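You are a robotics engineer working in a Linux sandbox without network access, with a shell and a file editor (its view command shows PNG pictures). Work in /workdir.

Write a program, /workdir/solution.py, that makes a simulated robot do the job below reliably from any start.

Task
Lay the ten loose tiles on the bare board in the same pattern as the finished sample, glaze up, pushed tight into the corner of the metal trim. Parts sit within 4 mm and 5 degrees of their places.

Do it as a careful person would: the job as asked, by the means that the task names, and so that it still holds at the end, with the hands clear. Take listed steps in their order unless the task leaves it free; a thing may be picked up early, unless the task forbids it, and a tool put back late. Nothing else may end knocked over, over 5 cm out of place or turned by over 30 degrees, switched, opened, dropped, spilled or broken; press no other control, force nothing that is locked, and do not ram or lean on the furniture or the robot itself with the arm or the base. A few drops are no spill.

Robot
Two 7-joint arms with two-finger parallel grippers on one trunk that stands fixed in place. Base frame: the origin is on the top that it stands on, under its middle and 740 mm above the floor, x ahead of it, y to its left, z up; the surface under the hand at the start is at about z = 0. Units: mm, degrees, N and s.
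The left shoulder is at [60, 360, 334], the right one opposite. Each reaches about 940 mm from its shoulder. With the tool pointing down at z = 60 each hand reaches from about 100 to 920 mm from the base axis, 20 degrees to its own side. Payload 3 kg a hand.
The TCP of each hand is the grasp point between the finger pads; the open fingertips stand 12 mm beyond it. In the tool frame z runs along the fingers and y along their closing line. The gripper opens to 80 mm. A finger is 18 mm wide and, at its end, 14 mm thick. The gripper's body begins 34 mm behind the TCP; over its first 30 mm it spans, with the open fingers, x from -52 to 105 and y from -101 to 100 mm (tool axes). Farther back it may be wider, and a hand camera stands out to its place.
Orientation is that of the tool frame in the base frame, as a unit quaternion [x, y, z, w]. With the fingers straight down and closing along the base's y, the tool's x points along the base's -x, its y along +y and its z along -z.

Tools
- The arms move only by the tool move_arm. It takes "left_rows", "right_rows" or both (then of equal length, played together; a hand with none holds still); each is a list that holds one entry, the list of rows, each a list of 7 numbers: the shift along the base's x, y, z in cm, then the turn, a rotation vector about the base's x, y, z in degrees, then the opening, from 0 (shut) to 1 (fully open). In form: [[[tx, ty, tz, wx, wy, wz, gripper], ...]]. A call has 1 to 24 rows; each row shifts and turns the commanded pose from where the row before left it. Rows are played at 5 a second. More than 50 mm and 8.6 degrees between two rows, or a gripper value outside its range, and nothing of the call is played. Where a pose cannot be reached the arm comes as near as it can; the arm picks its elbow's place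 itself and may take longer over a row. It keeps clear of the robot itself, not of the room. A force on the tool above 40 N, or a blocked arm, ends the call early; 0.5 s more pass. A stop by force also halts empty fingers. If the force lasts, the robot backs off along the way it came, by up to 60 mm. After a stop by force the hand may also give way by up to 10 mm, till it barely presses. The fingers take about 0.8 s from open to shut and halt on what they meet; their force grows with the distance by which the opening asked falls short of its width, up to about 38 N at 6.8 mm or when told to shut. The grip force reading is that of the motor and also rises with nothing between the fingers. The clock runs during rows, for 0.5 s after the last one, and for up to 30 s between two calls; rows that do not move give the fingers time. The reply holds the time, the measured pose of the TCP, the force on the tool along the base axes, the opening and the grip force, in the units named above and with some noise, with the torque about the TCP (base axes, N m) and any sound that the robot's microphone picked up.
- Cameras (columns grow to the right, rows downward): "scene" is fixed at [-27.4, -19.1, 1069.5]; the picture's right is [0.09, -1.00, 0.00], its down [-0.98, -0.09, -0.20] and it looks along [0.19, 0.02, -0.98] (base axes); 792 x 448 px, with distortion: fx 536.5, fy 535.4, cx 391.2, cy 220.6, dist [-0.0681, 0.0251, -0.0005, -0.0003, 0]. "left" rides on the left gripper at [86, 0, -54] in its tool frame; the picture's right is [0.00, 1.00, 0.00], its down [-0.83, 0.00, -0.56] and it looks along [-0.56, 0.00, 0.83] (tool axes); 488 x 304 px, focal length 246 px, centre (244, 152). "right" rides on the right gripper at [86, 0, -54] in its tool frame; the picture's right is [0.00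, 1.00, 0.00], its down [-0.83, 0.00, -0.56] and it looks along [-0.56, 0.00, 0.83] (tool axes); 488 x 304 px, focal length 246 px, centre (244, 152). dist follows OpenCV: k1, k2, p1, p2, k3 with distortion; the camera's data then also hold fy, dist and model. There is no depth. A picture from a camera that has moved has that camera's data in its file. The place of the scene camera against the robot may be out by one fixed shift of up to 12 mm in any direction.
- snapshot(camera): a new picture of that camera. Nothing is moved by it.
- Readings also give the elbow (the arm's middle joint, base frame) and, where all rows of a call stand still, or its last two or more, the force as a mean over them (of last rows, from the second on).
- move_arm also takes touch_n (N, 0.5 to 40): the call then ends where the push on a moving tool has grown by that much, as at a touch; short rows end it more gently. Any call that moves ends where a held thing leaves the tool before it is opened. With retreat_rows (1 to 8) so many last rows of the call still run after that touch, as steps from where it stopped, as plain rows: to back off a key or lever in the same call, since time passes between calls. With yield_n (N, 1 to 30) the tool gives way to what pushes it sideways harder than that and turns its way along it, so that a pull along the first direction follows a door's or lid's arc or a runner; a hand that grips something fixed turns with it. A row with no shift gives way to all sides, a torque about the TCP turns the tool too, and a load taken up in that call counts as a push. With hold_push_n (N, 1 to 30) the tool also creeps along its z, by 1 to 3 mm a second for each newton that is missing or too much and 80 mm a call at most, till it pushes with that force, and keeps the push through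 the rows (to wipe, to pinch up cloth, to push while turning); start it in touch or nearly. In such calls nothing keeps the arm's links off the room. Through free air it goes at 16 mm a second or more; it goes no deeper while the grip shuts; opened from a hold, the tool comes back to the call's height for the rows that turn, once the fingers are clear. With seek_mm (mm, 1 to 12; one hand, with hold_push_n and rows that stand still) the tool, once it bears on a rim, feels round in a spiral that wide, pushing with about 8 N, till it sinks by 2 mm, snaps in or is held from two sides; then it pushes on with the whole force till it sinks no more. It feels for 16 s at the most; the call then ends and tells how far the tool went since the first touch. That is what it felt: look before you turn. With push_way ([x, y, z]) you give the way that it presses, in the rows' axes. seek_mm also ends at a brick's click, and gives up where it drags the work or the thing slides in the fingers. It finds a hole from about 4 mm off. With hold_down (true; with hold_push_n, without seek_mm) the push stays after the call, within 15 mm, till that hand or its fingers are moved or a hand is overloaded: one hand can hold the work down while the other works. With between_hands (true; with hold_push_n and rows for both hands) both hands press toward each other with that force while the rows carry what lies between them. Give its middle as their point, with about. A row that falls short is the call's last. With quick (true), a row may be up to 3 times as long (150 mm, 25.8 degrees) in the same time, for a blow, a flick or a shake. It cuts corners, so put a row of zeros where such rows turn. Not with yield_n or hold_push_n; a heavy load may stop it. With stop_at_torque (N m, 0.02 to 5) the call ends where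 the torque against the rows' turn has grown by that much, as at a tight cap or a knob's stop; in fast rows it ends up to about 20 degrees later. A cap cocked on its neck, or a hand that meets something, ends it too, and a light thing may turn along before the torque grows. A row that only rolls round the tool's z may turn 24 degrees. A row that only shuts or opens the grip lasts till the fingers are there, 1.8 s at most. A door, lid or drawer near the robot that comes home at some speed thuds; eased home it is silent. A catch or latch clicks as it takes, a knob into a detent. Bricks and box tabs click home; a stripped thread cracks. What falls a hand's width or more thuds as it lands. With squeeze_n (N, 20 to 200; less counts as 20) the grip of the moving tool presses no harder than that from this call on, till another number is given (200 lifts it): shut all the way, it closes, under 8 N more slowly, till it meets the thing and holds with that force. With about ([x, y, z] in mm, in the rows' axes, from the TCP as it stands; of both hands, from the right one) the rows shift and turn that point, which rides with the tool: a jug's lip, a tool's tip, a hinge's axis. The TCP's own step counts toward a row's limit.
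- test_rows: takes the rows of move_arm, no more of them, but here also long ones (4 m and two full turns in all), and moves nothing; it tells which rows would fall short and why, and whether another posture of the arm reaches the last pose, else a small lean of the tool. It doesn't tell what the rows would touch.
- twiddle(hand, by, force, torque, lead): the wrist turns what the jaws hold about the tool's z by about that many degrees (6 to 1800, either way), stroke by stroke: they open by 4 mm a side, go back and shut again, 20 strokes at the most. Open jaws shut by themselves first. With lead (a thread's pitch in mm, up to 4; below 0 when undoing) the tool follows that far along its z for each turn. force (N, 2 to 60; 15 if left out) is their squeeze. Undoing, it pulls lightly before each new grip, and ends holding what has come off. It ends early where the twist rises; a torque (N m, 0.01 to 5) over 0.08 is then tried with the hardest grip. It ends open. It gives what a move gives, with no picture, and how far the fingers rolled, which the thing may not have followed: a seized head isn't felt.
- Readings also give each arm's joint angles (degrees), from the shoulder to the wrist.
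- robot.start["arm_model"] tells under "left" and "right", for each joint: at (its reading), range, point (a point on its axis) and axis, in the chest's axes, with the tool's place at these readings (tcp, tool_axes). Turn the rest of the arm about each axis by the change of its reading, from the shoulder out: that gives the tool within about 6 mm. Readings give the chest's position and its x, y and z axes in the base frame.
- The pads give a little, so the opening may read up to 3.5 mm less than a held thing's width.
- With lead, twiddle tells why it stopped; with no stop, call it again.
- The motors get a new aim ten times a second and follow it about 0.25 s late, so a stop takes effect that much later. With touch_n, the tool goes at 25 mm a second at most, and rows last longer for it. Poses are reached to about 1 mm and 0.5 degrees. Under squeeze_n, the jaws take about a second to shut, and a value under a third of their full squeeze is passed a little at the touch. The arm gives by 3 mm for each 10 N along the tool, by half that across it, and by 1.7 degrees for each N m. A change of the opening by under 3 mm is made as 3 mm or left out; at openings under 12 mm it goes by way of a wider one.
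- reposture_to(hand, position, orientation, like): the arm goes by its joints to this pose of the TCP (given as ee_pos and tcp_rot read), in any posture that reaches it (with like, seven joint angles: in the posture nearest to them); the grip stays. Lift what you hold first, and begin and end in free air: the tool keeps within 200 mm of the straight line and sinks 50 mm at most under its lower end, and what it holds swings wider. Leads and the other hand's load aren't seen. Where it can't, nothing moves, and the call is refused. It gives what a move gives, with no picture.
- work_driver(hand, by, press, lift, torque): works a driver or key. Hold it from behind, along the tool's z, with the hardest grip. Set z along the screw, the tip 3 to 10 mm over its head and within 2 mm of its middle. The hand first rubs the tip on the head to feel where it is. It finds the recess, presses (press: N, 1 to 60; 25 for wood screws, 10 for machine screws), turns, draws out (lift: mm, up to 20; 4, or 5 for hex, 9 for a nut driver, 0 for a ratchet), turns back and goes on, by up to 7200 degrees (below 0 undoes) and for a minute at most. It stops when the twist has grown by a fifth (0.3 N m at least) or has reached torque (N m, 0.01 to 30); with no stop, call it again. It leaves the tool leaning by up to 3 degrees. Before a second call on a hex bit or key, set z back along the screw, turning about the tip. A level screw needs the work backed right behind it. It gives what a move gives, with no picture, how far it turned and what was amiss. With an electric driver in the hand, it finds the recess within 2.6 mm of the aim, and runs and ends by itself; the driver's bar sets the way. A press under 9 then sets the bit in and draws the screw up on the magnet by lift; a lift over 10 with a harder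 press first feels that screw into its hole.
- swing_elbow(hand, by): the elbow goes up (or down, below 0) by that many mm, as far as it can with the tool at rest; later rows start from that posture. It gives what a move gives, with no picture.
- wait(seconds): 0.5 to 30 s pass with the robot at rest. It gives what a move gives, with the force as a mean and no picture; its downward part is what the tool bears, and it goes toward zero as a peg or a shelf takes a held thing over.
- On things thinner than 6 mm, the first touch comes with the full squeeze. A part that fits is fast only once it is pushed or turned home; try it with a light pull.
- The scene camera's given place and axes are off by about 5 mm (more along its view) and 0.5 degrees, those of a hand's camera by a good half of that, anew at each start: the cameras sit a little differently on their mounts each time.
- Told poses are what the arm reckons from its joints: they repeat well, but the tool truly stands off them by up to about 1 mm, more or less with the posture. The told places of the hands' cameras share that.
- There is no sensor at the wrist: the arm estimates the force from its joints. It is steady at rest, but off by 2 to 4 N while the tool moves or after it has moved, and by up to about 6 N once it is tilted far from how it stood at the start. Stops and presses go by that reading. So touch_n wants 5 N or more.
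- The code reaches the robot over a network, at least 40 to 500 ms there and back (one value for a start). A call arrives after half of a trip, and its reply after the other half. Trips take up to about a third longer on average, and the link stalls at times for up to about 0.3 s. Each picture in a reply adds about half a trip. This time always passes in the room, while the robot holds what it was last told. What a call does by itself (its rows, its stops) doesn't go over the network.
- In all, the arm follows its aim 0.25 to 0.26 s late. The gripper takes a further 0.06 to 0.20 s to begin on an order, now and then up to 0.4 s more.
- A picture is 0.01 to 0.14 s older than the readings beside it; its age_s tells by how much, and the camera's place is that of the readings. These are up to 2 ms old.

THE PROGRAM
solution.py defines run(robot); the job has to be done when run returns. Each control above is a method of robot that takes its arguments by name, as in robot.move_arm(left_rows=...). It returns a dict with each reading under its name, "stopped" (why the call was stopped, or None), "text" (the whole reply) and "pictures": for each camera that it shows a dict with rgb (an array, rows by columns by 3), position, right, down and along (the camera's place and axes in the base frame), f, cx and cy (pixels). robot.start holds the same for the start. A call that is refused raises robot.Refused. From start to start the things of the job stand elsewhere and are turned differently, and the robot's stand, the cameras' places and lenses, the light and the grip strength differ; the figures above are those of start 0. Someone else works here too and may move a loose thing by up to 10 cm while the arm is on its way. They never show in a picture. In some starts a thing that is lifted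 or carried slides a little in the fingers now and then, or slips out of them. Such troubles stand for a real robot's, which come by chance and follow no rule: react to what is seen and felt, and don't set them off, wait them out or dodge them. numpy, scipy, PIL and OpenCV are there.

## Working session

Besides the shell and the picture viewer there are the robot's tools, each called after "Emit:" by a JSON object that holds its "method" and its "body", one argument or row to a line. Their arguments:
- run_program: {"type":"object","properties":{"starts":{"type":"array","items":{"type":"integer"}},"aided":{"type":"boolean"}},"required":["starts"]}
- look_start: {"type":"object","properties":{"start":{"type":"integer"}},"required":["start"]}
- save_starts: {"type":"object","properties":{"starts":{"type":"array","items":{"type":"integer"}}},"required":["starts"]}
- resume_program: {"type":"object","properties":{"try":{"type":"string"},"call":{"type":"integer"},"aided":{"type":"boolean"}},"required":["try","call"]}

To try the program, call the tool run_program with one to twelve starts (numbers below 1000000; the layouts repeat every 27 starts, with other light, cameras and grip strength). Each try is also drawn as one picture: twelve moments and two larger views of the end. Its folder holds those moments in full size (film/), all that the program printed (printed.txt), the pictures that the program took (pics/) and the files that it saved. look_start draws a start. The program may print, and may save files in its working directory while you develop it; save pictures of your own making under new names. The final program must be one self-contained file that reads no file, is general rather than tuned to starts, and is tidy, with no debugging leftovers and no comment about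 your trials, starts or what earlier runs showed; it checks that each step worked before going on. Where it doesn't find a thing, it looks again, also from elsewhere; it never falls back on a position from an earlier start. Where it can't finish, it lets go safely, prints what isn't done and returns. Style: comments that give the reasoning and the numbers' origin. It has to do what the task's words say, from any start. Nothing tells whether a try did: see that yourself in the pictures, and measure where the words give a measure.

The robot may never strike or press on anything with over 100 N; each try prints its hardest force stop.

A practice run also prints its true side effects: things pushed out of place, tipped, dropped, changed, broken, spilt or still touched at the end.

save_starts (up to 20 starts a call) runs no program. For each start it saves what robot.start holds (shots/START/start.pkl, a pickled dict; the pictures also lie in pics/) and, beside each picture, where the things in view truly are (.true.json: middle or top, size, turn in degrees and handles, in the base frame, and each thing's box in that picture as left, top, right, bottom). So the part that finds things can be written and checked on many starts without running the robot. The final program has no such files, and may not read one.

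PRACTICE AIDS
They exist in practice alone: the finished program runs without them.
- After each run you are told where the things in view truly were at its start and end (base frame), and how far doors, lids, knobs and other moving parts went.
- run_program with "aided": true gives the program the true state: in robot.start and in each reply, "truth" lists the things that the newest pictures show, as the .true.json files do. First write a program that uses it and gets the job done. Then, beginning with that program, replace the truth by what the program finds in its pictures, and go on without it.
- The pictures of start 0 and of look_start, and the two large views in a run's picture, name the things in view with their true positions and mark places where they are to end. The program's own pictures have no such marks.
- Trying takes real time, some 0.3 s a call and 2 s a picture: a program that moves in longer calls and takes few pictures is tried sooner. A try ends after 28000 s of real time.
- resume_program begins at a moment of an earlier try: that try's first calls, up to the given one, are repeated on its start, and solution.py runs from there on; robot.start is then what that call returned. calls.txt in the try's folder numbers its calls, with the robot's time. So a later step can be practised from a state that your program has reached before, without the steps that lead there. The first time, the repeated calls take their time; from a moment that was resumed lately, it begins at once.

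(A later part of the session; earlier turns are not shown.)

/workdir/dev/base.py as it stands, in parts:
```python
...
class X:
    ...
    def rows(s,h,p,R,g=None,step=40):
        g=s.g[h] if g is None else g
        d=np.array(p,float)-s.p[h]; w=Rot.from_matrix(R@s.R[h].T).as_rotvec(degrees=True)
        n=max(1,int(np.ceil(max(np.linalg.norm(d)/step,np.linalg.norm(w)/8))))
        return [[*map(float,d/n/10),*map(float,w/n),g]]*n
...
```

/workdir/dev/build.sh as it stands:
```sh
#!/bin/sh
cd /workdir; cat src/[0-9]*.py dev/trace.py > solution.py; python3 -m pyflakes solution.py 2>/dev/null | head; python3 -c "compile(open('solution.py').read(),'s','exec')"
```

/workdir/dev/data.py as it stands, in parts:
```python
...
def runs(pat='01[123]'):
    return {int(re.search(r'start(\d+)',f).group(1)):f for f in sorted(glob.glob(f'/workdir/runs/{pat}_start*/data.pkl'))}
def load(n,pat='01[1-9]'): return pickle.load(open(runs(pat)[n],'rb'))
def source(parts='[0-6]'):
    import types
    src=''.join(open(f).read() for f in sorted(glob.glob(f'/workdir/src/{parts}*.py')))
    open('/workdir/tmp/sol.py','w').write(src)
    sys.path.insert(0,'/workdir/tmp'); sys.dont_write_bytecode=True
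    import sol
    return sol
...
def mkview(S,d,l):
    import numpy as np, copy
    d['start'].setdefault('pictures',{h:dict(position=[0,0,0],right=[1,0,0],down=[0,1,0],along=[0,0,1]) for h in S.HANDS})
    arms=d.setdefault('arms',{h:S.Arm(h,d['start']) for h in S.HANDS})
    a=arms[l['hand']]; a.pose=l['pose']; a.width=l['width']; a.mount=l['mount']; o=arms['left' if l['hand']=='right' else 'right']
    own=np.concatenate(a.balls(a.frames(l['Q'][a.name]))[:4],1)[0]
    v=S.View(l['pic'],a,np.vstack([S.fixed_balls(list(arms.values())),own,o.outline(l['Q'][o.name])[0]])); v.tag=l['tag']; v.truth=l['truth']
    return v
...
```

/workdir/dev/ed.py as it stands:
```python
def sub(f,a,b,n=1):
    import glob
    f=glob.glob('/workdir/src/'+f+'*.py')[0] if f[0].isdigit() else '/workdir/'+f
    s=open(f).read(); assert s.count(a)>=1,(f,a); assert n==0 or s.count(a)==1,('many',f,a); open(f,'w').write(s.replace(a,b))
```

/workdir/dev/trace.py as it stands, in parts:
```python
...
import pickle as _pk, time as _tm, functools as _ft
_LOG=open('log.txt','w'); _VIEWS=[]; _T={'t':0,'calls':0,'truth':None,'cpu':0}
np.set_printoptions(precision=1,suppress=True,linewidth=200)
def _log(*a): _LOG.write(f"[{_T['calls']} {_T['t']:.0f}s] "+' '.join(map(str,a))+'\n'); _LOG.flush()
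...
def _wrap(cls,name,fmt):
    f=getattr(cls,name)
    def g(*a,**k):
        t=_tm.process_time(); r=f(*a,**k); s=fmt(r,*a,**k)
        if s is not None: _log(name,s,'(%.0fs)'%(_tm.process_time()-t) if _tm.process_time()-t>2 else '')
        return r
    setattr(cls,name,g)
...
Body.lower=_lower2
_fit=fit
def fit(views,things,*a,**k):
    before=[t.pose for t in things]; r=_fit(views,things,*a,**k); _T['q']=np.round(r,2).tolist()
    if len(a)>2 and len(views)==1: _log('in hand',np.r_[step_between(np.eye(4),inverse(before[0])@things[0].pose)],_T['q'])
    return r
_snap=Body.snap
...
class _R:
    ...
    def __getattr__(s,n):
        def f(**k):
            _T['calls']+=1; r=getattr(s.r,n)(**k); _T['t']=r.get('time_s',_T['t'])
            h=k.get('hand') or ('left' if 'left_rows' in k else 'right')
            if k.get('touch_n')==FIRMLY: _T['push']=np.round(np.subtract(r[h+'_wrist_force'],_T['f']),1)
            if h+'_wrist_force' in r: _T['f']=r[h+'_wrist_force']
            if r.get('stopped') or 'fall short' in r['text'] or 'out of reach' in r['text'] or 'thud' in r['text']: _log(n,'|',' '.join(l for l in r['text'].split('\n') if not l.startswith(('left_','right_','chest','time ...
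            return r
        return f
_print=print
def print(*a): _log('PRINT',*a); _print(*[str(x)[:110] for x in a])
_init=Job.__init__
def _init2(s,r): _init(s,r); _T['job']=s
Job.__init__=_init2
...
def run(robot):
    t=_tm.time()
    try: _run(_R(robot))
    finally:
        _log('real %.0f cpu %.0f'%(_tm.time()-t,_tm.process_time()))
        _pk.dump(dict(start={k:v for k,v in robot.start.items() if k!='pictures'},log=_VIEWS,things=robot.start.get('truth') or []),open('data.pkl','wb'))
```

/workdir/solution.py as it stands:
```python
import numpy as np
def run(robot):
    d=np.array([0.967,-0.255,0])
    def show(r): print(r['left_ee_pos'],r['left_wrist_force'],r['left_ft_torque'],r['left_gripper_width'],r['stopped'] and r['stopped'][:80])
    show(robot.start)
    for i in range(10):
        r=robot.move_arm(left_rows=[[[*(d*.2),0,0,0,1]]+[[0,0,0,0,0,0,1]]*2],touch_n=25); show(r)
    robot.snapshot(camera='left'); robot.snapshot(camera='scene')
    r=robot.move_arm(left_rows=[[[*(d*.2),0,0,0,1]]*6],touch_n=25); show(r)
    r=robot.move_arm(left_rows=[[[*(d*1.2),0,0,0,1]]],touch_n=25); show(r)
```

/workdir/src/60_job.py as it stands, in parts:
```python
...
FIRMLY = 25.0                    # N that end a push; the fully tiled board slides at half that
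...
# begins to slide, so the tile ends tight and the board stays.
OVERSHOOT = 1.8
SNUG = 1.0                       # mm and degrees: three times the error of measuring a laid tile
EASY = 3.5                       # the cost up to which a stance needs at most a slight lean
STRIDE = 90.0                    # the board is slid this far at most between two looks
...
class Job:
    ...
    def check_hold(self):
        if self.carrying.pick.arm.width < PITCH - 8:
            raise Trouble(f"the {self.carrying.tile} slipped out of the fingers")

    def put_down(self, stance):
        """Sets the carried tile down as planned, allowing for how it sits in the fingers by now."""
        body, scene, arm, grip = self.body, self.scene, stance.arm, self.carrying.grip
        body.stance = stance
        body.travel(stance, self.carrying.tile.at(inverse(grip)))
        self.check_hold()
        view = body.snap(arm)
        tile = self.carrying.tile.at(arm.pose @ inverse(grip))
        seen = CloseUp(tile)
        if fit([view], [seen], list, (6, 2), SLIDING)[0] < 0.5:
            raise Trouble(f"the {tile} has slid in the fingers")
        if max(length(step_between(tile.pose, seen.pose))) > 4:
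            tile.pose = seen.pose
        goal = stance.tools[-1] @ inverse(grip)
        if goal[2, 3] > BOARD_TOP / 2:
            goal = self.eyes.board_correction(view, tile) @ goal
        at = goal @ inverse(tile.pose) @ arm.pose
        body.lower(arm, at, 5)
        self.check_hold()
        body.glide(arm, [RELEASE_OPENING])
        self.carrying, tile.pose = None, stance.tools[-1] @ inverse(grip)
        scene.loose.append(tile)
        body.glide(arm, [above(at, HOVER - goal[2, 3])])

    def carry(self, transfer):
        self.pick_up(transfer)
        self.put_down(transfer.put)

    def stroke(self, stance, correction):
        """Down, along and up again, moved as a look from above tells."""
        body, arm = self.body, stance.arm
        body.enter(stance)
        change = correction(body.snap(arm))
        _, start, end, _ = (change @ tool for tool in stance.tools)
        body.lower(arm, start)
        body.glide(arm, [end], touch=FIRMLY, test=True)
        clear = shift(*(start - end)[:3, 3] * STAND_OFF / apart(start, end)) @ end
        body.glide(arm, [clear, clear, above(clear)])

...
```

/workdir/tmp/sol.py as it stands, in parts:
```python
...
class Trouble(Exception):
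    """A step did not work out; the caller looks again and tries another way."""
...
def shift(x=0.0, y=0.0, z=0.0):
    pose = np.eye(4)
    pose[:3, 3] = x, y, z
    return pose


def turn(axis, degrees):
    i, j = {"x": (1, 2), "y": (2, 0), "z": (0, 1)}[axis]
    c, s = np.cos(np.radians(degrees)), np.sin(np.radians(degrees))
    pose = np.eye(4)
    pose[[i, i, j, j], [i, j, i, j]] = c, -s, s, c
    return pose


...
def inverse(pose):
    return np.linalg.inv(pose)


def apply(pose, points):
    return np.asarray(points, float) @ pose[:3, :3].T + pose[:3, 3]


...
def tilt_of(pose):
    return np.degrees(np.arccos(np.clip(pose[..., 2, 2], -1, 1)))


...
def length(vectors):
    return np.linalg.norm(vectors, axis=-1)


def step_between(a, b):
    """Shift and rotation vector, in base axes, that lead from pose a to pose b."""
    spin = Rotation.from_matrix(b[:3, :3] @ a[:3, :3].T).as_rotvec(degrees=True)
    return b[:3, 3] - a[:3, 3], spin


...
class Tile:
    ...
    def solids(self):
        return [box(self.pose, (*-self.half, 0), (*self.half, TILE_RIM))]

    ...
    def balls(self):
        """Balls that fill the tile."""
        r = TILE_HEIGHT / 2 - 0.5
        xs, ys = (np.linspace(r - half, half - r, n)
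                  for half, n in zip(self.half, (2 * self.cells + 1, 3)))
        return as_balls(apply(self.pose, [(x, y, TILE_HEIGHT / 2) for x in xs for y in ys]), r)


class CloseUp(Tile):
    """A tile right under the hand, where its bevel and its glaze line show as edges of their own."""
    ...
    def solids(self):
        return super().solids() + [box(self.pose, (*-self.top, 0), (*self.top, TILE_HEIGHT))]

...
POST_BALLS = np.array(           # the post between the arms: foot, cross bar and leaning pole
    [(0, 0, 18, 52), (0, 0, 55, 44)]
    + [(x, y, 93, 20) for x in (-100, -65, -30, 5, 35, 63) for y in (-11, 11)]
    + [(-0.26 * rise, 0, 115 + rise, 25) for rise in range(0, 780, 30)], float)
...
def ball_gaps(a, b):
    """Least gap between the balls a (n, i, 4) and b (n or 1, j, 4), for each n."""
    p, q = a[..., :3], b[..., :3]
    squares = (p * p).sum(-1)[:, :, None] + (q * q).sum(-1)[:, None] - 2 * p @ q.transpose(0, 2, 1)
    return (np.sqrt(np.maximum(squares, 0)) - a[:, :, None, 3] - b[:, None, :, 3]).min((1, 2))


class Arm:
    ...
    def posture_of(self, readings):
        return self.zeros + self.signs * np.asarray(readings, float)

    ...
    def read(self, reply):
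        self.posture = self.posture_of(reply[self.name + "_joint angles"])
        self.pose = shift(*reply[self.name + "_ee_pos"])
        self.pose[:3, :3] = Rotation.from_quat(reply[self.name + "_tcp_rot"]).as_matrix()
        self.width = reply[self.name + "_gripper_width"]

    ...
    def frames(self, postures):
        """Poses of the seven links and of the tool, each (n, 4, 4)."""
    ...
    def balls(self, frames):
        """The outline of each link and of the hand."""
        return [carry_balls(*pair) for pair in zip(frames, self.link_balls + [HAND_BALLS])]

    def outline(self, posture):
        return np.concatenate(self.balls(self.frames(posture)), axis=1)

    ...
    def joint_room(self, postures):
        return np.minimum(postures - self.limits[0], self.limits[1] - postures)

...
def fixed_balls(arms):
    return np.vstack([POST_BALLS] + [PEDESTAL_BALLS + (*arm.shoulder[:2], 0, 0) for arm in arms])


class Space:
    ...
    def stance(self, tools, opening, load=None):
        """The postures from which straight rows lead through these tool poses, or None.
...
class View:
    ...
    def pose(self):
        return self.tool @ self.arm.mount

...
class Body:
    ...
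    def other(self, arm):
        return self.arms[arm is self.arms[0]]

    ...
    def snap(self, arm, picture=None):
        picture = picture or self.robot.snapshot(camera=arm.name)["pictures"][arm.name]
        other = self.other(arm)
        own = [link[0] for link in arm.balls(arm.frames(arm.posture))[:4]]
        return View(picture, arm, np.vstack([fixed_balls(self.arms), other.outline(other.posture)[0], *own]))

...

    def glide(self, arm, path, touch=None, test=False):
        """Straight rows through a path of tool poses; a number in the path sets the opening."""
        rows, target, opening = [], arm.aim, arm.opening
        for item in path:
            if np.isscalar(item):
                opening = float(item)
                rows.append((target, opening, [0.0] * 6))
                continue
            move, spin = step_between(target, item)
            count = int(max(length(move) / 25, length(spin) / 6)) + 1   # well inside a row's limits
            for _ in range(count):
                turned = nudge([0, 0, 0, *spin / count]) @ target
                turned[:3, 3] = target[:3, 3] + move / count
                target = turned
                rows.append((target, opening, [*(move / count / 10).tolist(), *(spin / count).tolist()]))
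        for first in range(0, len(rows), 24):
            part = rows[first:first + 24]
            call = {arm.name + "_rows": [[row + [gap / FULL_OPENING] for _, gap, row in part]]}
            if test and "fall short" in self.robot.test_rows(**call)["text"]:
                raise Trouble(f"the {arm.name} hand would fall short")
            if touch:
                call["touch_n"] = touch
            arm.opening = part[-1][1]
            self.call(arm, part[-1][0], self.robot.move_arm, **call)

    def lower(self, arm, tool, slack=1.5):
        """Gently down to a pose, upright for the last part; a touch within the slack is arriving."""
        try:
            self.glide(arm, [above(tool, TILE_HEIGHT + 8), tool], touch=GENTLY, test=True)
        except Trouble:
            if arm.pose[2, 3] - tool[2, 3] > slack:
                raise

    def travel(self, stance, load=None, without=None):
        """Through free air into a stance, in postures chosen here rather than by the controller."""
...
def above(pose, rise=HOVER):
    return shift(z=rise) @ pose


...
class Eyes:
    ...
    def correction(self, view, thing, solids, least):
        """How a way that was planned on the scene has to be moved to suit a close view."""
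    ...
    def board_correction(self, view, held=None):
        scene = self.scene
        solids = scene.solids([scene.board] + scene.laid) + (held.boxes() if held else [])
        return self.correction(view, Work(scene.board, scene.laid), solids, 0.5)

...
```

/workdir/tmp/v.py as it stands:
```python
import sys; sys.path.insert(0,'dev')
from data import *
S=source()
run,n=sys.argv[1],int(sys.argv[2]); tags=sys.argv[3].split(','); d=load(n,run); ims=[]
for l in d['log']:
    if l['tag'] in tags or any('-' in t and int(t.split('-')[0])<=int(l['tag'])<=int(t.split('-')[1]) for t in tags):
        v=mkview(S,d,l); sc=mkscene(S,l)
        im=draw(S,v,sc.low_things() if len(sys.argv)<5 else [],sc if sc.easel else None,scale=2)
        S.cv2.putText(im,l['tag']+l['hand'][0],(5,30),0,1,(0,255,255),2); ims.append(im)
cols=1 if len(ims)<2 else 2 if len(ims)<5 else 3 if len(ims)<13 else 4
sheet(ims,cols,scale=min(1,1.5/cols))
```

View /workdir/tmp/o.png

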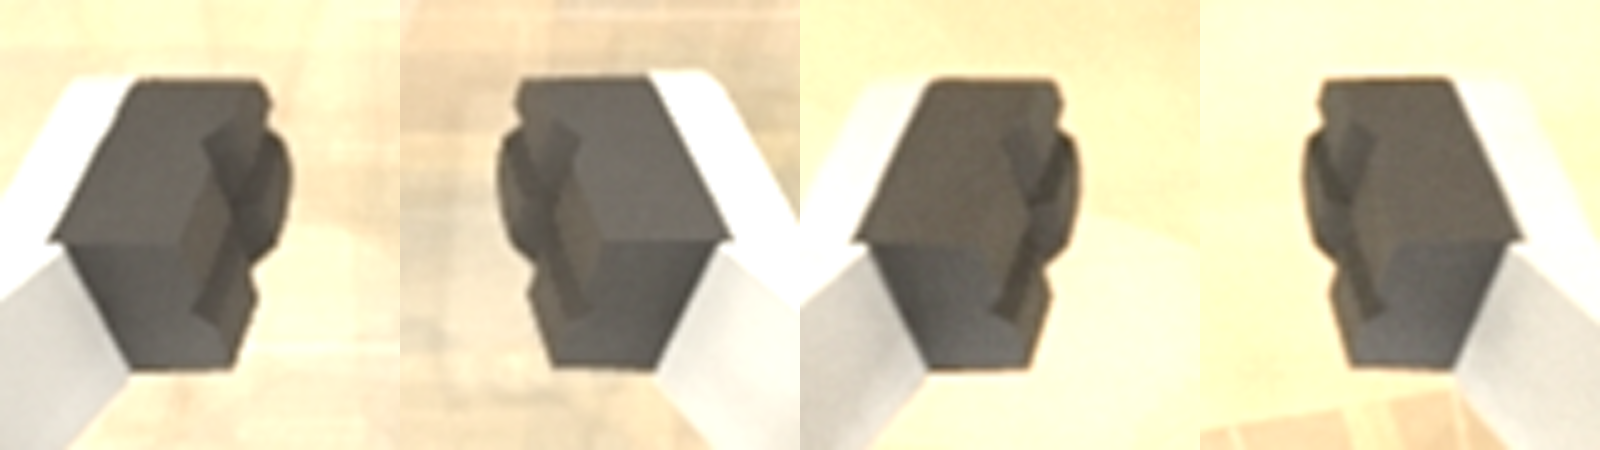

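```bash
cd /workdir; python3 - <<'E'
import sys; sys.path.insert(0,'dev')
from ed import sub
sub('50','def glide(self, arm, path, touch=None, test=False):','def glide(self, arm, path, touch=None, row=25.0):')
sub('50','length(move) / 25,','length(move) / row,')
sub('50','''[[row + [gap / FULL_OPENING] for _, gap, row in part]]}
            if test and "fall short" in self.robot.test_rows(**call)["text"]:
                raise Trouble(f"the {arm.name} hand would fall short")
            if touch:
''','''[[step + [gap / FULL_OPENING] for _, gap, step in part]]}
            if touch:
                if "fall short" in self.robot.test_rows(**call)["text"]:
                    raise Trouble(f"the {arm.name} hand would fall short")
''')
sub('50',', touch=GENTLY, test=True)',', GENTLY)')
sub('60','body.glide(arm, [end], touch=FIRMLY, test=True)','body.glide(arm, [end], FIRMLY, CREEP)')
sub('60','''OVERSHOOT = 1.8
''','''OVERSHOOT = 1.8
CREEP = 2.0                      # mm a row while pushing; much faster, the board jams on the table
''')
s=open('src/60_job.py').read()
a=s.index('    def put_down(self'); b=s.index('    def carry(self')
s=s[:a]+'''    def seat(self, view):
        """The carried tile as it sits between the pads by now, and by how much it has slid.

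        The pads hold a narrow strip, so it may have pivoted, too. That rights itself on landing.
        """
        grip = self.carrying.grip
        planned, pads = view.tool @ inverse(grip), shift(*apply(grip, (0, 0, FINGER_TIP / 2)))
        best, found = None, 0
        for pitch in (0, -8, 8, -16, 16, -24, 24):
            tile = CloseUp(self.carrying.tile.at(planned @ pads @ turn("y", pitch) @ inverse(pads)))
            share = fit([view], [tile], list, (6, 2), SLIDING)[0]
            if share > found + 0.05:
                best, found = tile, share
        if found < 0.5:
            raise Trouble(f"the {tile} has slid in the fingers")
        return best, (inverse(planned) @ best.pose @ pads - pads)[:3, 3]

    def put_down(self, stance):
        """Sets the carried tile down as planned, and makes sure that it lies there."""
        body, scene, arm, grip = self.body, self.scene, stance.arm, self.carrying.grip
        body.stance = stance
        body.travel(stance, self.carrying.tile.at(inverse(grip)))
        self.check_hold()
        tile = self.carrying.tile.at(stance.tools[-1] @ inverse(grip))
        at = stance.tools[-1]
        if tile.pose[2, 3] > BOARD_TOP / 2:
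            view = body.snap(arm)
            held, slid = self.seat(view)
            slid[np.abs(slid) < 2.5] = 0    # less than one view can tell
            at = self.eyes.board_correction(view, held) @ tile.pose @ shift(*-slid) @ grip
        body.lower(arm, at, 6)
        self.check_hold()
        body.glide(arm, [RELEASE_OPENING])
        self.carrying = None
        scene.loose.append(tile)
        body.glide(arm, [above(at, (stance.tools[0] - at)[2, 3])])
        self.eyes.correction(body.snap(arm), CloseUp(tile), scene.solids([tile]), 0.6)

'''+s[b:]
open('src/60_job.py','w').write(s)
sub('dev/trace.py',"""    if len(a)>2 and len(views)==1: _log('in hand',np.r_[step_between(np.eye(4),inverse(before[0])@things[0].pose)],_T['q'])
""","")
sub('dev/trace.py','_fit=fit\n','''_wrap(Job,'seat',lambda r,s,v:f"slid {r[1]} tilt {tilt_of(r[0].pose):.0f}")
_fit=fit
''')
sub('dev/trace.py',"""_T['calls']+=1; r=getattr(s.r,n)(**k); _T['t']""","""_T['calls']+=1
            if n=='reposture_to':
                B=_T['job'].body; a=B.arms[k['hand']=='right']; _HOPS.append([_T['calls'],a.name,a.posture,a.posture_of(k['like']),B.other(a).posture,a.width,bool(_T['job'].carrying),None])
            try: r=getattr(s.r,n)(**k)
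            except s.Refused as e:
                if n=='reposture_to': _HOPS[-1][-1]=str(e); _log('refused',*_HOPS[-1][1:4])
                raise
            _T['t']""")
sub('dev/trace.py','_VIEWS=[];','_VIEWS=[]; _HOPS=[];')
sub('dev/trace.py','log=_VIEWS,','log=_VIEWS,hops=_HOPS,')
sub('dev/trace.py',"def print(*a): _log('PRINT',*a); _print(*[str(x)[:110] for x in a])","def print(*a):\n    _log('PRINT',*a)\n    if not a[0].startswith('Looking'): _print(*a)")
E
sh dev/build.sh
```

```text
(no output)
```

Emit:
{"method": "run_program", "body": {
  "starts": [147,135,138,136],
  "aided": true
}}

```text
start 147: the program ran to its end; ended at 900 s after 515 calls; force stops 0; side effects: none; picture: runs/017_start147/film.png
truly, at the start (base frame, mm): bare backer board middle [291.0, -106.0, 12.0], turned -94.0 degrees; yellow square tile middle [487.0, -374.0, 6.0], turned -40.0 degrees; white oblong tile middle [352.0, 66.0, 6.0], turned -12.0 degrees; white oblong tile middle [304.0, -408.0, 6.0], turned -12.0 degrees; blue square tile middle [466.0, 153.0, 6.0], turned -150.0 degrees; blue square tile middle [169.0, -520.0, 6.0], turned 161.0 degrees; green oblong tile middle [189.0, 269.0, 6.0], turned -179.0 degrees; green oblong tile middle [346.0, -284.0, 6.0], turned -8.0 degrees; green oblong tile middle [182.0, 101.0, 6.0], turned 167.0 degrees; yellow square tile middle [294.0, 245.0, 6.0], turned 81.0 degrees; white oblong tile middle [100.0, -181.0, 6.0], turned 86.0 degrees; tile sample middle [593.0, -117.0, 127.0], turned -104.0 degrees
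truly, at the end (base frame, mm): bare backer board middle [292.0, -105.0, 12.0], turned -93.0 degrees; yellow square tile middle [487.0, -374.0, 6.0], turned -40.0 degrees; white oblong tile middle [347.0, -80.0, 19.0], turned 177.0 degrees; white oblong tile middle [304.0, -408.0, 6.0], turned -12.0 degrees; blue square tile middle [370.0, -133.0, 19.0], turned -3.0 degrees; blue square tile middle [367.0, -184.0, 19.0], turned -3.0 degrees; green oblong tile middle [190.0, 268.0, 6.0], turned -179.0 degrees; green oblong tile middle [317.0, -155.0, 19.0], turned 87.0 degrees; green oblong tile middle [269.0, -101.0, 19.0], turned -93.0 degrees; yellow square tile middle [376.0, -31.0, 19.0], turned 177.0 degrees; white oblong tile middle [299.0, -26.0, 19.0], turned -3.0 degrees
Not done: 7 tiles are laid.

start 135: the program ran to its end; ended at 1162 s after 651 calls; force stops 0; side effects: none; picture: runs/017_start135/film.png
truly, at the start (base frame, mm): bare backer board middle [283.0, -122.0, 12.0], turned -90.0 degrees; yellow square tile middle [309.0, -283.0, 6.0], turned 7.0 degrees; white oblong tile middle [250.0, 44.0, 6.0], turned -178.0 degrees; white oblong tile middle [253.0, -416.0, 6.0], turned -25.0 degrees; blue square tile middle [515.0, 73.0, 6.0], turned 127.0 degrees; blue square tile middle [361.0, -430.0, 6.0], turned -9.0 degrees; green oblong tile middle [343.0, 307.0, 6.0], turned -42.0 degrees; green oblong tile middle [193.0, -310.0, 6.0], turned 16.0 degrees; green oblong tile middle [145.0, 171.0, 6.0], turned -64.0 degrees; yellow square tile middle [329.0, 113.0, 6.0], turned 87.0 degrees; white oblong tile middle [498.0, -375.0, 6.0], turned -128.0 degrees; tile sample middle [522.0, -115.0, 127.0], turned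 -90.0 degrees
truly, at the end (base frame, mm): bare backer board middle [300.0, -63.0, 12.0], turned -97.0 degrees; yellow square tile middle [390.0, 6.0, 19.0], turned 83.0 degrees; white oblong tile middle [358.0, -41.0, 19.0], turned -7.0 degrees; white oblong tile middle [243.0, -130.0, 19.0], turned -7.0 degrees; blue square tile middle [370.0, -146.0, 19.0], turned 173.0 degrees; blue square tile middle [377.0, -95.0, 19.0], turned -7.0 degrees; green oblong tile middle [323.0, -115.0, 19.0], turned -97.0 degrees; green oblong tile middle [234.0, 0.0, 19.0], turned -97.0 degrees; green oblong tile middle [278.0, -57.0, 19.0], turned 83.0 degrees; yellow square tile middle [224.0, -76.0, 19.0], turned 83.0 degrees; white oblong tile middle [313.0, 16.0, 19.0], turned -7.0 degrees
Not done: 10 tiles are laid.

start 138: the program ran to its end; ended at 692 s after 453 calls; force stops 0; side effects: none; picture: runs/017_start138/film.png
truly, at the start (base frame, mm): bare backer board middle [287.0, -133.0, 12.0], turned -99.0 degrees; yellow square tile middle [418.0, -336.0, 6.0], turned 85.0 degrees; white oblong tile middle [359.0, 189.0, 6.0], turned 56.0 degrees; white oblong tile middle [310.0, -428.0, 6.0], turned 8.0 degrees; blue square tile middle [343.0, 52.0, 6.0], turned 41.0 degrees; blue square tile middle [498.0, -474.0, 6.0], turned 41.0 degrees; green oblong tile middle [236.0, 326.0, 6.0], turned 153.0 degrees; green oblong tile middle [205.0, -332.0, 6.0], turned -152.0 degrees; green oblong tile middle [213.0, 173.0, 6.0], turned -24.0 degrees; yellow square tile middle [472.0, 185.0, 6.0], turned 57.0 degrees; white oblong tile middle [246.0, -564.0, 6.0], turned -32.0 degrees; tile sample middle [581.0, -38.0, 127.0], turned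 -101.0 degrees
truly, at the end (base frame, mm): bare backer board middle [287.0, -133.0, 12.0], turned -99.0 degrees; yellow square tile middle [418.0, -336.0, 6.0], turned 85.0 degrees; white oblong tile middle [358.0, 100.0, 13.0], turned -47.0 degrees; white oblong tile middle [310.0, -428.0, 6.0], turned 8.0 degrees; blue square tile middle [343.0, 52.0, 6.0], turned 41.0 degrees; blue square tile middle [498.0, -474.0, 6.0], turned 41.0 degrees; green oblong tile middle [236.0, 326.0, 6.0], turned 153.0 degrees; green oblong tile middle [205.0, -332.0, 6.0], turned -152.0 degrees; green oblong tile middle [213.0, 173.0, 6.0], turned -24.0 degrees; yellow square tile middle [378.0, -67.0, 19.0], turned 171.0 degrees; white oblong tile middle [246.0, -564.0, 6.0], turned -32.0 degrees
Not done: 1 tiles are laid.

start 136: the program ran to its end; ended at 505 s after 277 calls; force stops 0; side effects: none; picture: runs/017_start136/film.png
truly, at the start (base frame, mm): bare backer board middle [250.0, 291.0, 12.0], turned 177.0 degrees; yellow square tile middle [420.0, 189.0, 6.0], turned 40.0 degrees; white oblong tile middle [294.0, 491.0, 6.0], turned -18.0 degrees; white oblong tile middle [104.0, -36.0, 6.0], turned -71.0 degrees; blue square tile middle [427.0, 286.0, 6.0], turned -28.0 degrees; blue square tile middle [328.0, 26.0, 6.0], turned 98.0 degrees; green oblong tile middle [492.0, 606.0, 6.0], turned -10.0 degrees; green oblong tile middle [98.0, 98.0, 6.0], turned 5.0 degrees; green oblong tile middle [86.0, 573.0, 6.0], turned -165.0 degrees; yellow square tile middle [439.0, 450.0, 6.0], turned -124.0 degrees; white oblong tile middle [472.0, -39.0, 6.0], turned -149.0 degrees; tile sample middle [578.0, 248.0, 127.0], turned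 -89.0 degrees; valve actuator middle [270.0, -305.0, 28.0], turned -90.0 degrees
truly, at the end (base frame, mm): bare backer board middle [250.0, 291.0, 12.0], turned 177.0 degrees; yellow square tile middle [420.0, 189.0, 6.0], turned 40.0 degrees; white oblong tile middle [329.0, 284.0, 19.0], turned -93.0 degrees; white oblong tile middle [104.0, -36.0, 6.0], turned -71.0 degrees; blue square tile middle [427.0, 286.0, 6.0], turned -28.0 degrees; blue square tile middle [328.0, 26.0, 6.0], turned 98.0 degrees; green oblong tile middle [492.0, 606.0, 6.0], turned -10.0 degrees; green oblong tile middle [98.0, 98.0, 6.0], turned 5.0 degrees; green oblong tile middle [86.0, 573.0, 6.0], turned -165.0 degrees; yellow square tile middle [326.0, 207.0, 19.0], turned 177.0 degrees; white oblong tile middle [472.0, -39.0, 6.0], turned -149.0 degrees
Not done: 2 tiles are laid.
```

```bash
cd /workdir; for n in 147 135 138 136; do echo == $n; grep -hE "PRINT|move_arm|reposture|refused|working" runs/017_start$n/log.txt | grep -v "was refused" | cut -c1-230; done
```

```text
== 147
[57 101s] working_spot ([array([ 290.3, -105.8,  176.4])], np.float64(0.2)) 
[114 194s] PRINT Looking again: the white oblong tile isn't where it was.
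[228 392s] PRINT Looking again: no clear way for the right arm.
[270 460s] refused right [ -59.6   18.1  -18.3 -156.9 -143.5  203.    -4.3] [ -36.3   17.9   11.2 -153.4    4.3  185.7  -16. ]
[294 499s] PRINT Looking again: no clear way for the right arm.
[303 518s] PRINT Looking again: no clear way for the right arm.
[404 699s] refused left [ -28.3   16.4  -50.1 -157.6 -132.6  196.8   54.3] [ -60.9   10.    19.3 -159.5  -16.7  168.5   61.3]
[478 833s] refused left [ -43.6   17.7   29.1 -161.   144.6  202.    19.6] [  10.5   16.6  -30.5 -159.9    7.2  186.3   30.7]
[506 881s] PRINT Looking again: the board isn't where it was.
[515 900s] PRINT Not done: 7 tiles are laid.
== 135
[56 108s] working_spot ([array([ 283. , -121.7, -180. ])], np.float64(0.7)) 
[329 582s] refused right [  60.4   19.2   19.7 -129.9  -11.7  147.8  -27.4] [  76.9   21.3  -32.8 -145.1 -145.1  200.1  -77.4]
[352 626s] refused right [  78.5   16.1    1.  -122.7   -0.3  138.8  -79.2] [  28.4   21.3   32.8 -145.1  145.1  200.1 -177.4]
[412 736s] PRINT Looking again: the board isn't where it was.
[546 960s] PRINT Looking again: a laid tile had come loose.
[567 1001s] PRINT Looking again: a laid tile had come loose.
[588 1038s] PRINT Looking again: a laid tile had come loose.
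[615 1090s] PRINT Looking again: a laid tile had come loose.
[648 1153s] PRINT Looking again: a laid tile had come loose.
[651 1162s] PRINT Not done: 10 tiles are laid.
== 138
[56 97s] working_spot ([array([ 286.6, -132.6,  170.9])], np.float64(1.4)) 
[99 162s] reposture_to | stopped (left hand): the held thing left the tool; the commanded pose is now the measured one
[99 162s] PRINT Looking again: stopped (left hand): the held thing left the tool; the commanded pose is now the measured one.
[118 197s] move_arm | stopped in row 3 (left hand): the force on the tool changed by as much as was asked
[118 197s] PRINT Looking again: stopped in row 3 (left hand): the force on the tool changed by as much as was asked; the commanded pose now lies on the row's line, as far along as the tool got.
[122 205s] move_arm | stopped in row 2 (left hand): the force on the tool changed by as much as was asked
[146 252s] reposture_to | stopped (right hand): the held thing left the tool; the commanded pose is now the measured one
[146 252s] PRINT Looking again: stopped (right hand): the held thing left the tool; the commanded pose is now the measured one.
[162 287s] PRINT Looking again: the white oblong tile isn't where it was.
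[237 389s] PRINT Looking again: not found: a blue tile.
[316 499s] PRINT Looking again: not found: a blue tile.
[382 588s] PRINT Looking again: not found: a blue tile.
[452 686s] PRINT Looking again: not found: a blue tile.
[453 692s] PRINT Not done: 1 tiles are laid.
== 136
[51 79s] refused right [  30.6  -29.5    8.6 -143.8    4.7  114.5  -16.9] [ -55.   -69.8    0.  -132.2    0.    62.3    2. ]
[58 92s] working_spot None (29s)
[119 225s] refused left [  30.7    6.7  -11.5 -164.8    7.6  171.2  141.3] [  11.8   13.8   41.1 -157.9  141.9  194.7  120.3]
[144 272s] reposture_to | stopped (left hand): the held thing left the tool; the commanded pose is now the measured one
[144 272s] PRINT Looking again: stopped (left hand): the held thing left the tool; the commanded pose is now the measured one.
[233 423s] PRINT Looking again: no hand can bring a white oblong tile to its place.
[241 438s] PRINT Looking again: no hand can bring a white oblong tile to its place.
[250 454s] PRINT Looking again: no hand can bring a white oblong tile to its place.
[258 470s] PRINT Looking again: no hand can bring a white oblong tile to its place.
[266 485s] PRINT Looking again: no hand can bring a white oblong tile to its place.
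[274 500s] PRINT Looking again: no hand can bring a white oblong tile to its place.
[277 504s] refused right [   2.7  -25.5   29.9 -137.5   13.8  114.6  -28.4] [ -66.1  -68.     5.8 -131.6    6.    63.8   -4.3]
[277 504s] PRINT Not done: 2 tiles are laid.
```

```bash
cd /workdir; cat > tmp/h1.py <<'E'
import sys; sys.path.insert(0,'dev')
from data import *
import numpy as np
np.set_printoptions(precision=0,suppress=True,linewidth=220)
S=source(); rows=[]; ok=[]; info=[]
for n in runs('017'):
    d=load(n,'017'); mkview(S,d,d['log'][0]); A=d['arms']
    for k,(c,h,q0,q1,qo,w,carry,err) in enumerate(d['hops']):
        a=A[h]; o=A['left' if h=='right' else 'right']
        Q=np.linspace(q0,q1,40); F=a.frames(Q); P=F[-1][:,:3,3]; L=a.balls(F); fx=S.fixed_balls([a,o])[None]
        dev=S.length(P-np.linspace(P[0],P[-1],40)).max(); sink=P[[0,-1],2].min()-P[:,2].min()
        col=lambda b,s: (S.length((b[...,:3]-s)*[1,1,0]+np.maximum(b[...,2:3]-s[2],0)*[0,0,1])-b[...,3]).min()
        nx=next((x for x in d['hops'][k+1:] if x[1]==h and x[0]==c+1),None)
        rows.append([dev,sink,P[:,2].min(),(L[7][...,2]-L[7][...,3]).min(),col(L[7],a.shoulder),col(np.concatenate(L[4:7],1),a.shoulder),S.ball_gaps(np.concatenate(L[2:],1),fx).min(),S.ball_gaps(L[7],L[4]).min(),S.ball_gaps(np.concatenate(L[4:],1),np.concatenate(L[:2],1)).min(),S.ball_gaps(np.concatenate(L,1),o.outline(qo)).min(),np.abs(q1-q0).max(),a.joint_room(q1[None]).min(),S.tilt_of(F[-1]@S.FINGERS_DOWN).max(),carry,-1 if nx is None or err else np.abs(nx[2]-q1).max()]); ok.append(not err); info.append((n,c,q0,q1))
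R=np.array(rows); ok=np.array(ok)
print('dev sink minz handz colH colW fixed hand-l5 self other dq room tilt carry miss')
print(R[~ok]); print(ok.sum()); print(np.percentile(R[ok],[0,1,5,50,95,99,100],axis=0))
print('ok with wrist flips')
for r,o,i in zip(R,ok,info):
    if o and max(abs(i[2][4]),abs(i[3][4]))>100: print(i[0],i[1],r,i[2],i[3])
E
python3 tmp/h1.py | head -50
```

```text
dev sink minz handz colH colW fixed hand-l5 self other dq room tilt carry miss
[[102.   4.  55.  83. 230. 249.  53.  -1. 136.  87. 133.  13.  23.   1.  -1.]
 [130.   1.  58.  82. 208. 249.  96.   0. 136.  29. 145.  13.  29.   1.  -1.]
 [146.   0. 358. 390. 273. 283.  44.  23. 139. 377.  86.  29.   1.   0.  -1.]
 [ 66.   4.  60.  86. 133. 147.  75.  24.  73. 531. 134.  16.  10.   1.  -1.]
 [141.   0. 357. 389. 284. 301.  57.  15. 152. 374.  69.  31.   3.   0.  -1.]
 [ 79.   4.  57.  78. 126. 169.  68.  23.  76. 544. 148.  21.  18.   1.  -1.]
 [ 57.  10.  54.  79. 147. 196.  70.  -0.  90. 284. 116.  14.   9.   1.  -1.]
 [ 83.  10.  51.  71. 119. 140.  61.  13.  70. 458. 137.  14.  16.   1.  -1.]]
775
[[  0.   0.  40.  48. 110. 125.  18.  -1.  43.  26.   0.   2.   0.   0.  -1.]
 [  0.   0.  54.  77. 127. 157.  34.  -1.  67.  30.   3.   7.   0.   0.  -1.]
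 [  1.   0.  59.  84. 159. 189.  57.  -1.  78.  46.  15.  10.   0.   0.  -1.]
 [ 18.   0. 222. 250. 352. 310. 187.  11. 159. 388.  60.  48.  16.   0.  -1.]
 [144.   6. 513. 534. 555. 430. 314.  37. 229. 547. 167.  70.  31.   1.   2.]
 [167.  17. 521. 553. 609. 432. 317.  46. 230. 576. 236.  75.  46.   1.   5.]
 [170.  32. 522. 554. 633. 446. 319.  53. 233. 590. 256.  80.  46.   1. 212.]]
ok with wrist flips
147 264 [128.   0.  61.  84. 127. 149.  69.  22.  78. 530. 136.  10.  20.   0.  -1.] [  -6.  -21.  -17. -166.  -11.  146.  -18.] [ -63.   18.  -14. -156. -147.  203.   -0.]
147 271 [  0.   0.  61.  84. 126. 169.  68.  32.  76. 567.   4.  10.  15.   1.  -1.] [ -60.   18.  -18. -157. -144.  203.   -4.] [ -63.   18.  -14. -156. -147.  203.   -0.]
147 277 [  0.   0.  61.  84. 127. 171.  69.  31.  77. 565.   6.  10.  15.   0.   3.] [ -58.   18.  -20. -157. -142.  204.   -6.] [ -64.   18.  -14. -156. -147.  203.   -1.]
147 278 [  0.   0.  61.  83. 127. 171.  69.  33.  77. 568.   3.  10.  15.   0.   3.] [ -61.   18.  -17. -156. -144.  203.   -3.] [ -64.   18.  -14. -156. -147.  203.   -1.]
147 279 [  0.   0.  61.  83. 127. 171.  69.  33.  77. 568.   3.  10.  15.   0.   3.] [ -61.   18.  -17. -156. -144.  203.   -3.] [ -64.   18.  -14. -156. -147.  203.   -1.]
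147 280 [  0.   0.  61.  83. 127. 171.  69.  33.  77. 568.   3.  10.  15.   0.   3.] [ -61.   18.  -17. -156. -144.  203.   -3.] [ -64.   18.  -14. -156. -147.  203.   -1.]
147 281 [  0.   0.  61.  83. 127. 171.  69.  33.  77. 568.   3.  10.  15.   0.   3.] [ -61.   18.  -17. -156. -144.  203.   -3.] [ -64.   18.  -14. -156. -147.  203.   -1.]
147 282 [  0.   0.  61.  83. 127. 171.  69.  33.  77. 568.   3.  10.  15.   0.   3.] [ -61.   18.  -17. -156. -144.  203.   -3.] [ -64.   18.  -14. -156. -147.  203.   -1.]
147 283 [  0.   0.  61.  83. 127. 171.  69.  33.  77. 568.   3.  10.  15.   0.   3.] [ -61.   18.  -17. -156. -144.  203.   -3.] [ -64.   18.  -14. -156. -147.  203.   -1.]
147 284 [  0.   0.  61.  83. 127. 171.  69.  33.  77. 568.   3.  10.  15.   0.   3.] [ -61.   18.  -17. -156. -144.  203.   -3.] [ -64.   18.  -14. -156. -147.  203.   -1.]
147 285 [  0.   0.  61.  83. 127. 171.  69.  33.  77. 568.   3.  10.  15.   0.   3.] [ -61.   18.  -17. -156. -144.  203.   -3.] [ -64.   18.  -14. -156. -147.  203.   -1.]
147 286 [  0.   0.  61.  83. 127. 171.  69.  33.  77. 568.   3.  10.  15.   0.   3.] [ -61.   18.  -17. -156. -144.  203.   -3.] [ -64.   18.  -14. -156. -147.  203.   -1.]
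147 287 [  0.   0.  61.  83. 127. 171.  69.  33.  77. 568.   3.  10.  15.   0.   3.] [ -61.   18.  -17. -156. -144.  203.   -3.] [ -64.   18.  -14. -156. -147.  203.   -1.]
147 288 [  0.   0.  61.  83. 127. 171.  69.  33.  77. 568.   3.  10.  15.   0.   3.] [ -61.   18.  -17. -156. -144.  203.   -3.] [ -64.   18.  -14. -156. -147.  203.   -1.]
147 289 [ 23.   0.  61.  83. 127. 171.  69.  29.  74. 530.  87.   2.  15.   0.   2.] [ -61.   18.  -17. -156. -144.  203.   -3.] [  26.   17.  -79. -150. -146.  211.   54.]
147 290 [152.  19. 111. 115. 169. 168. 124.  20.  67. 530. 128.  10.  31.   0.  -1.] [  27.   18.  -80. -151. -144.  211.   52.] [ -31.  -26.   -0. -164.  -16.  110.  -22.]
147 315 [108.   0.  61.  84. 127. 143.  69.  29.  77. 538. 148.  10.  15.   0.  -1.] [ -29.  -13.    2. -169.    2.  156.   -8.] [ -63.   18.  -14. -156. -147.  203.   -0.]
147 322 [ 68.  13.  48.  74. 126. 159.  68.  20.  77. 529. 132.  14.  15.   1.   3.] [ -61.   18.  -17. -156. -145.  203.   -2.] [  38.   17.  -45. -160.  -13.  182.   64.]
147 396 [162.   1.  58.  77. 204. 239.  59.  -1. 132. 120. 154.  14.  35.   0.  -1.] [ -66.   12.   -1. -117.    8.  114.   22.] [ -41.   20.  -33. -147. -146.  199.   89.]
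147 403 [  2.   0.  58.  90. 147. 197.  60.  -1.  90. 263.  26.  16.   0.   1.   2.] [ -36.   21.  -39. -148. -139.  200.   82.] [ -30.   16.  -48. -157. -134.  197.   56.]
147 405 [  1.   0.  59.  91. 147. 196.  59.  -1.  90. 272.  35.  14.   0.   1.  -1.] [ -28.   16.  -50. -158. -133.  197.   54.] [ -41.   20.  -33. -147. -146.  199.   89.]
147 411 [153.   0.  59.  90. 174. 201.  58.  -1.  86. 236. 146.   7.  27.   0.  -1.] [ -37.   21.  -38. -148. -139.  200.   81.] [ -72.  -36.    1. -167.    7.  116.   15.]
147 471 [117.   3.  57.  81. 119. 141.  61.  -1.  70. 180. 164.  11.  22.   0.  -1.] [ -63.   -3.   -0. -146.   -0.  159.  180.] [ -41.   17.   26. -161.  147.  202.   16.]
147 479 [  1.   0.  60.  83. 118. 141.  60.  21.  69. 490.  13.  10.  15.   1.  -1.] [ -44.   18.   29. -161.  145.  202.   20.] [ -33.   17.   16. -160.  154.  201.    8.]
147 485 [168.   1.  60.  84. 119. 141.  61.   4.  70. 442. 141.  10.  31.   0.   1.] [ -36.   17.   20. -160.  150.  201.   13.] [ -40.  -44.   12. -164.   10.  120.  -90.]
```

```bash
cd /workdir; cat > tmp/h2.py <<'E'
import sys; sys.path.insert(0,'dev')
from data import *
import numpy as np
np.set_printoptions(precision=0,suppress=True,linewidth=220)
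S=source(); C=[]; E=[]
pat=sys.argv[1]
for n in runs(pat):
    d=load(n,pat); mkview(S,d,d['log'][0]); A=d['arms']
    for k,(c,h,q0,q1,qo,w,carry,err) in enumerate(d['hops']):
        a=A[h]; o=A['left' if h=='right' else 'right']
        Q=np.linspace(q0,q1,40); F=a.frames(Q); T=F[-1]; P=T[:,:3,3]; L=a.balls(F)
        nx=next((x for x in d['hops'][k+1:] if x[1]==h and x[0]<=c+2),None)
        if nx and not err and np.abs(nx[2]-q1).max()>12 and (nx[0]==c+1): print('miss',n,c,h,q0,q1,nx[2])
        if carry:
            t=S.tilt_of(T@np.linalg.inv(T[0]))
            C.append((t.max(),bool(err),n,c,min(S.length(P[:,:2]-x.shoulder[:2]).min() for x in (a,o)),S.length(P[:,:2]).min(),np.abs(q1-q0).max(),S.length(P[0]-P[-1])))
        E.append((S.ball_gaps(np.concatenate(L[1:5],1),S.POST_BALLS[None]).min(),bool(err),n,c,carry,S.length(F[3][:,:2,3]).min(),np.abs(F[3][:,1,3]).min()))
for r in sorted(C)[::-1][:14]: print(np.array(r,float))
print()
for r in sorted(E)[:10]: print(np.array(r,float))
E
python3 tmp/h2.py 017
```

```text
miss 136 144 left [  25.   12.  -10. -157.   11.  168.  -51.] [   5.   21.   11. -139.  -11.  159.  -94.] [  25.   12.  -10. -157.   11.  168.  -51.]
miss 136 214 right [-104.  -45.   -2. -124.   -2.   79.   20.] [  -6.  -88.   22. -152.   24.   67.   62.] [  10.  -82.   18. -153.   18.   72.   75.]
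miss 138 99 left [ -30.    8.    0. -165.   -1.  172.  -85.] [ -62.   22.   -0. -138.    0.  159.  127.] [ -30.    8.    0. -165.   -1.  172.  -84.]
[ 29.   1. 135. 352. 190. 259. 145. 353.]
[ 23.   1. 135. 329. 207. 225. 133. 317.]
[ 10.   1. 136. 119. 231. 563. 134. 164.]
[ 10.   1. 147. 404. 243. 212. 116. 196.]
[  9.   1. 147. 270. 193. 547. 148. 305.]
[  9.   0. 147. 323. 334. 391.  90. 274.]
[  9.   1. 147. 478. 158. 302. 137. 255.]
[  9.   0. 135. 375. 210. 209. 117.  75.]
[  8.   0. 147. 322. 195. 548. 132. 295.]
[  7.   0. 135. 436. 161. 209. 101. 283.]
[  6.   0. 135. 239. 416. 346.  84. 173.]
[  5.   0. 147. 505. 158. 202.  80. 318.]
[  5.   0. 147. 507. 159. 202.  78. 319.]
[  3.   0. 135. 410. 161. 347.  82. 131.]

[ 32.   0. 135. 290.   1. 174. 159.]
[ 33.   0. 147. 135.   1. 164. 144.]
[ 33.   0. 147. 128.   0. 163. 144.]
[ 33.   0. 135. 291.   1. 165. 138.]
[ 34.   0. 147. 421.   0. 235. 213.]
[ 35.   0. 147. 423.   0. 209. 179.]
[ 36.   0. 136. 214.   0. 139. 138.]
[ 43.   0. 135. 486.   0. 217. 182.]
[ 44.   1. 136.  51.   0. 169. 140.]
[ 44.   0. 147. 323.   1. 133. 132.]
```

```bash
cd /workdir; awk -F'[][ ]' '$2>=96 && $2<=165' runs/017_start138/log.txt | cut -c1-150; python3 tmp/v.py 017 138 116,125,141,148,162,171
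```

```text
[96 159s] lower [358.9 189.7  14. ] off [0.4 0.3 0. ] dF [0.  0.8 0.3]
[99 162s] reposture_to | stopped (left hand): the held thing left the tool; the commanded pose is now the measured one
[99 162s] PRINT Looking again: stopped (left hand): the held thing left the tool; the commanded pose is now the measured one.
[107 178s] take_stock board [ 287.2 -132.5    0.   170.9    0. ] g[213 173   0 156   0] g[236 326   0 153   0] w[ 310 -428    0    8    0] w[ 244 -564
[107 178s] fetch white oblong tile l[ 356.9  190.    14.  -125.5    0. ]c1.2 -> l[293.9 -75.4  26.7  -9.1   0. ]c0.0 grip -0 cost 1.2 (2s)
[110 185s] correction white oblong tile [-0.1 -0.7] 0.0 q[1.0] 
[112 188s] lower [356.8 189.4  14. ] off [-0.1  0.1 -0.2] dF [0.7 0.4 0.2]
[116 195s] seat slid [-7.3  0.  14.9] tilt 25 
[116 195s] correction board [-1.5  0.2] 0.0 q[1.0] 
[118 197s] move_arm | stopped in row 3 (left hand): the force on the tool changed by as much as was asked
[118 197s] lower [299.6 -76.3  11.8] off [-0.3 -0.5 18. ] dF [-0.5 -0.3  2. ]
[118 197s] PRINT Looking again: stopped in row 3 (left hand): the force on the tool changed by as much as was asked; the commanded pose now lies on th
[122 205s] move_arm | stopped in row 2 (left hand): the force on the tool changed by as much as was asked
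[122 205s] lower [356.9 190.   14. ] off [-0.   0.5  3.5] dF [-0.2 -0.3  0.5]
[125 207s] correction white oblong tile [-0.1  0.8] 0.1 q[0.98] 
[133 222s] take_stock board [ 286.7 -132.6    0.   171.     0. ] g[212 173   0 156   0] g[236 326   0 153   0] w[ 310 -428    0    8    0] w[ 244 -564
[133 222s] fetch white oblong tile r[ 356.9  190.    14.  -125.5    0. ]c0.0 -> r[293.3 -75.5  26.7  -9.    0. ]c0.4 grip -0 cost 1.2 (3s)
[141 244s] correction white oblong tile [-0.1  0. ] 0.1 q[0.98] 
[143 246s] lower [356.8 190.   14. ] off [ 0.1 -0.1  0.7] dF [-0.2 -0.7  1.4]
[146 252s] reposture_to | stopped (right hand): the held thing left the tool; the commanded pose is now the measured one
[146 252s] PRINT Looking again: stopped (right hand): the held thing left the tool; the commanded pose is now the measured one.
[159 278s] take_stock board [ 286.7 -132.6    0.   171.     0. ] g[212 173   0 156   0] g[236 326   0 153   0] w[ 310 -428    0    8    0] w[ 244 -564
[159 278s] fetch white oblong tile l[345.  113.1  14.  -46.9   0. ]c0.3 -> l[311.  -78.3  26.7 171.    0. ]c0.0 grip -18 cost 1.3 (2s)
[162 287s] PRINT Looking again: the white oblong tile isn't where it was.
```

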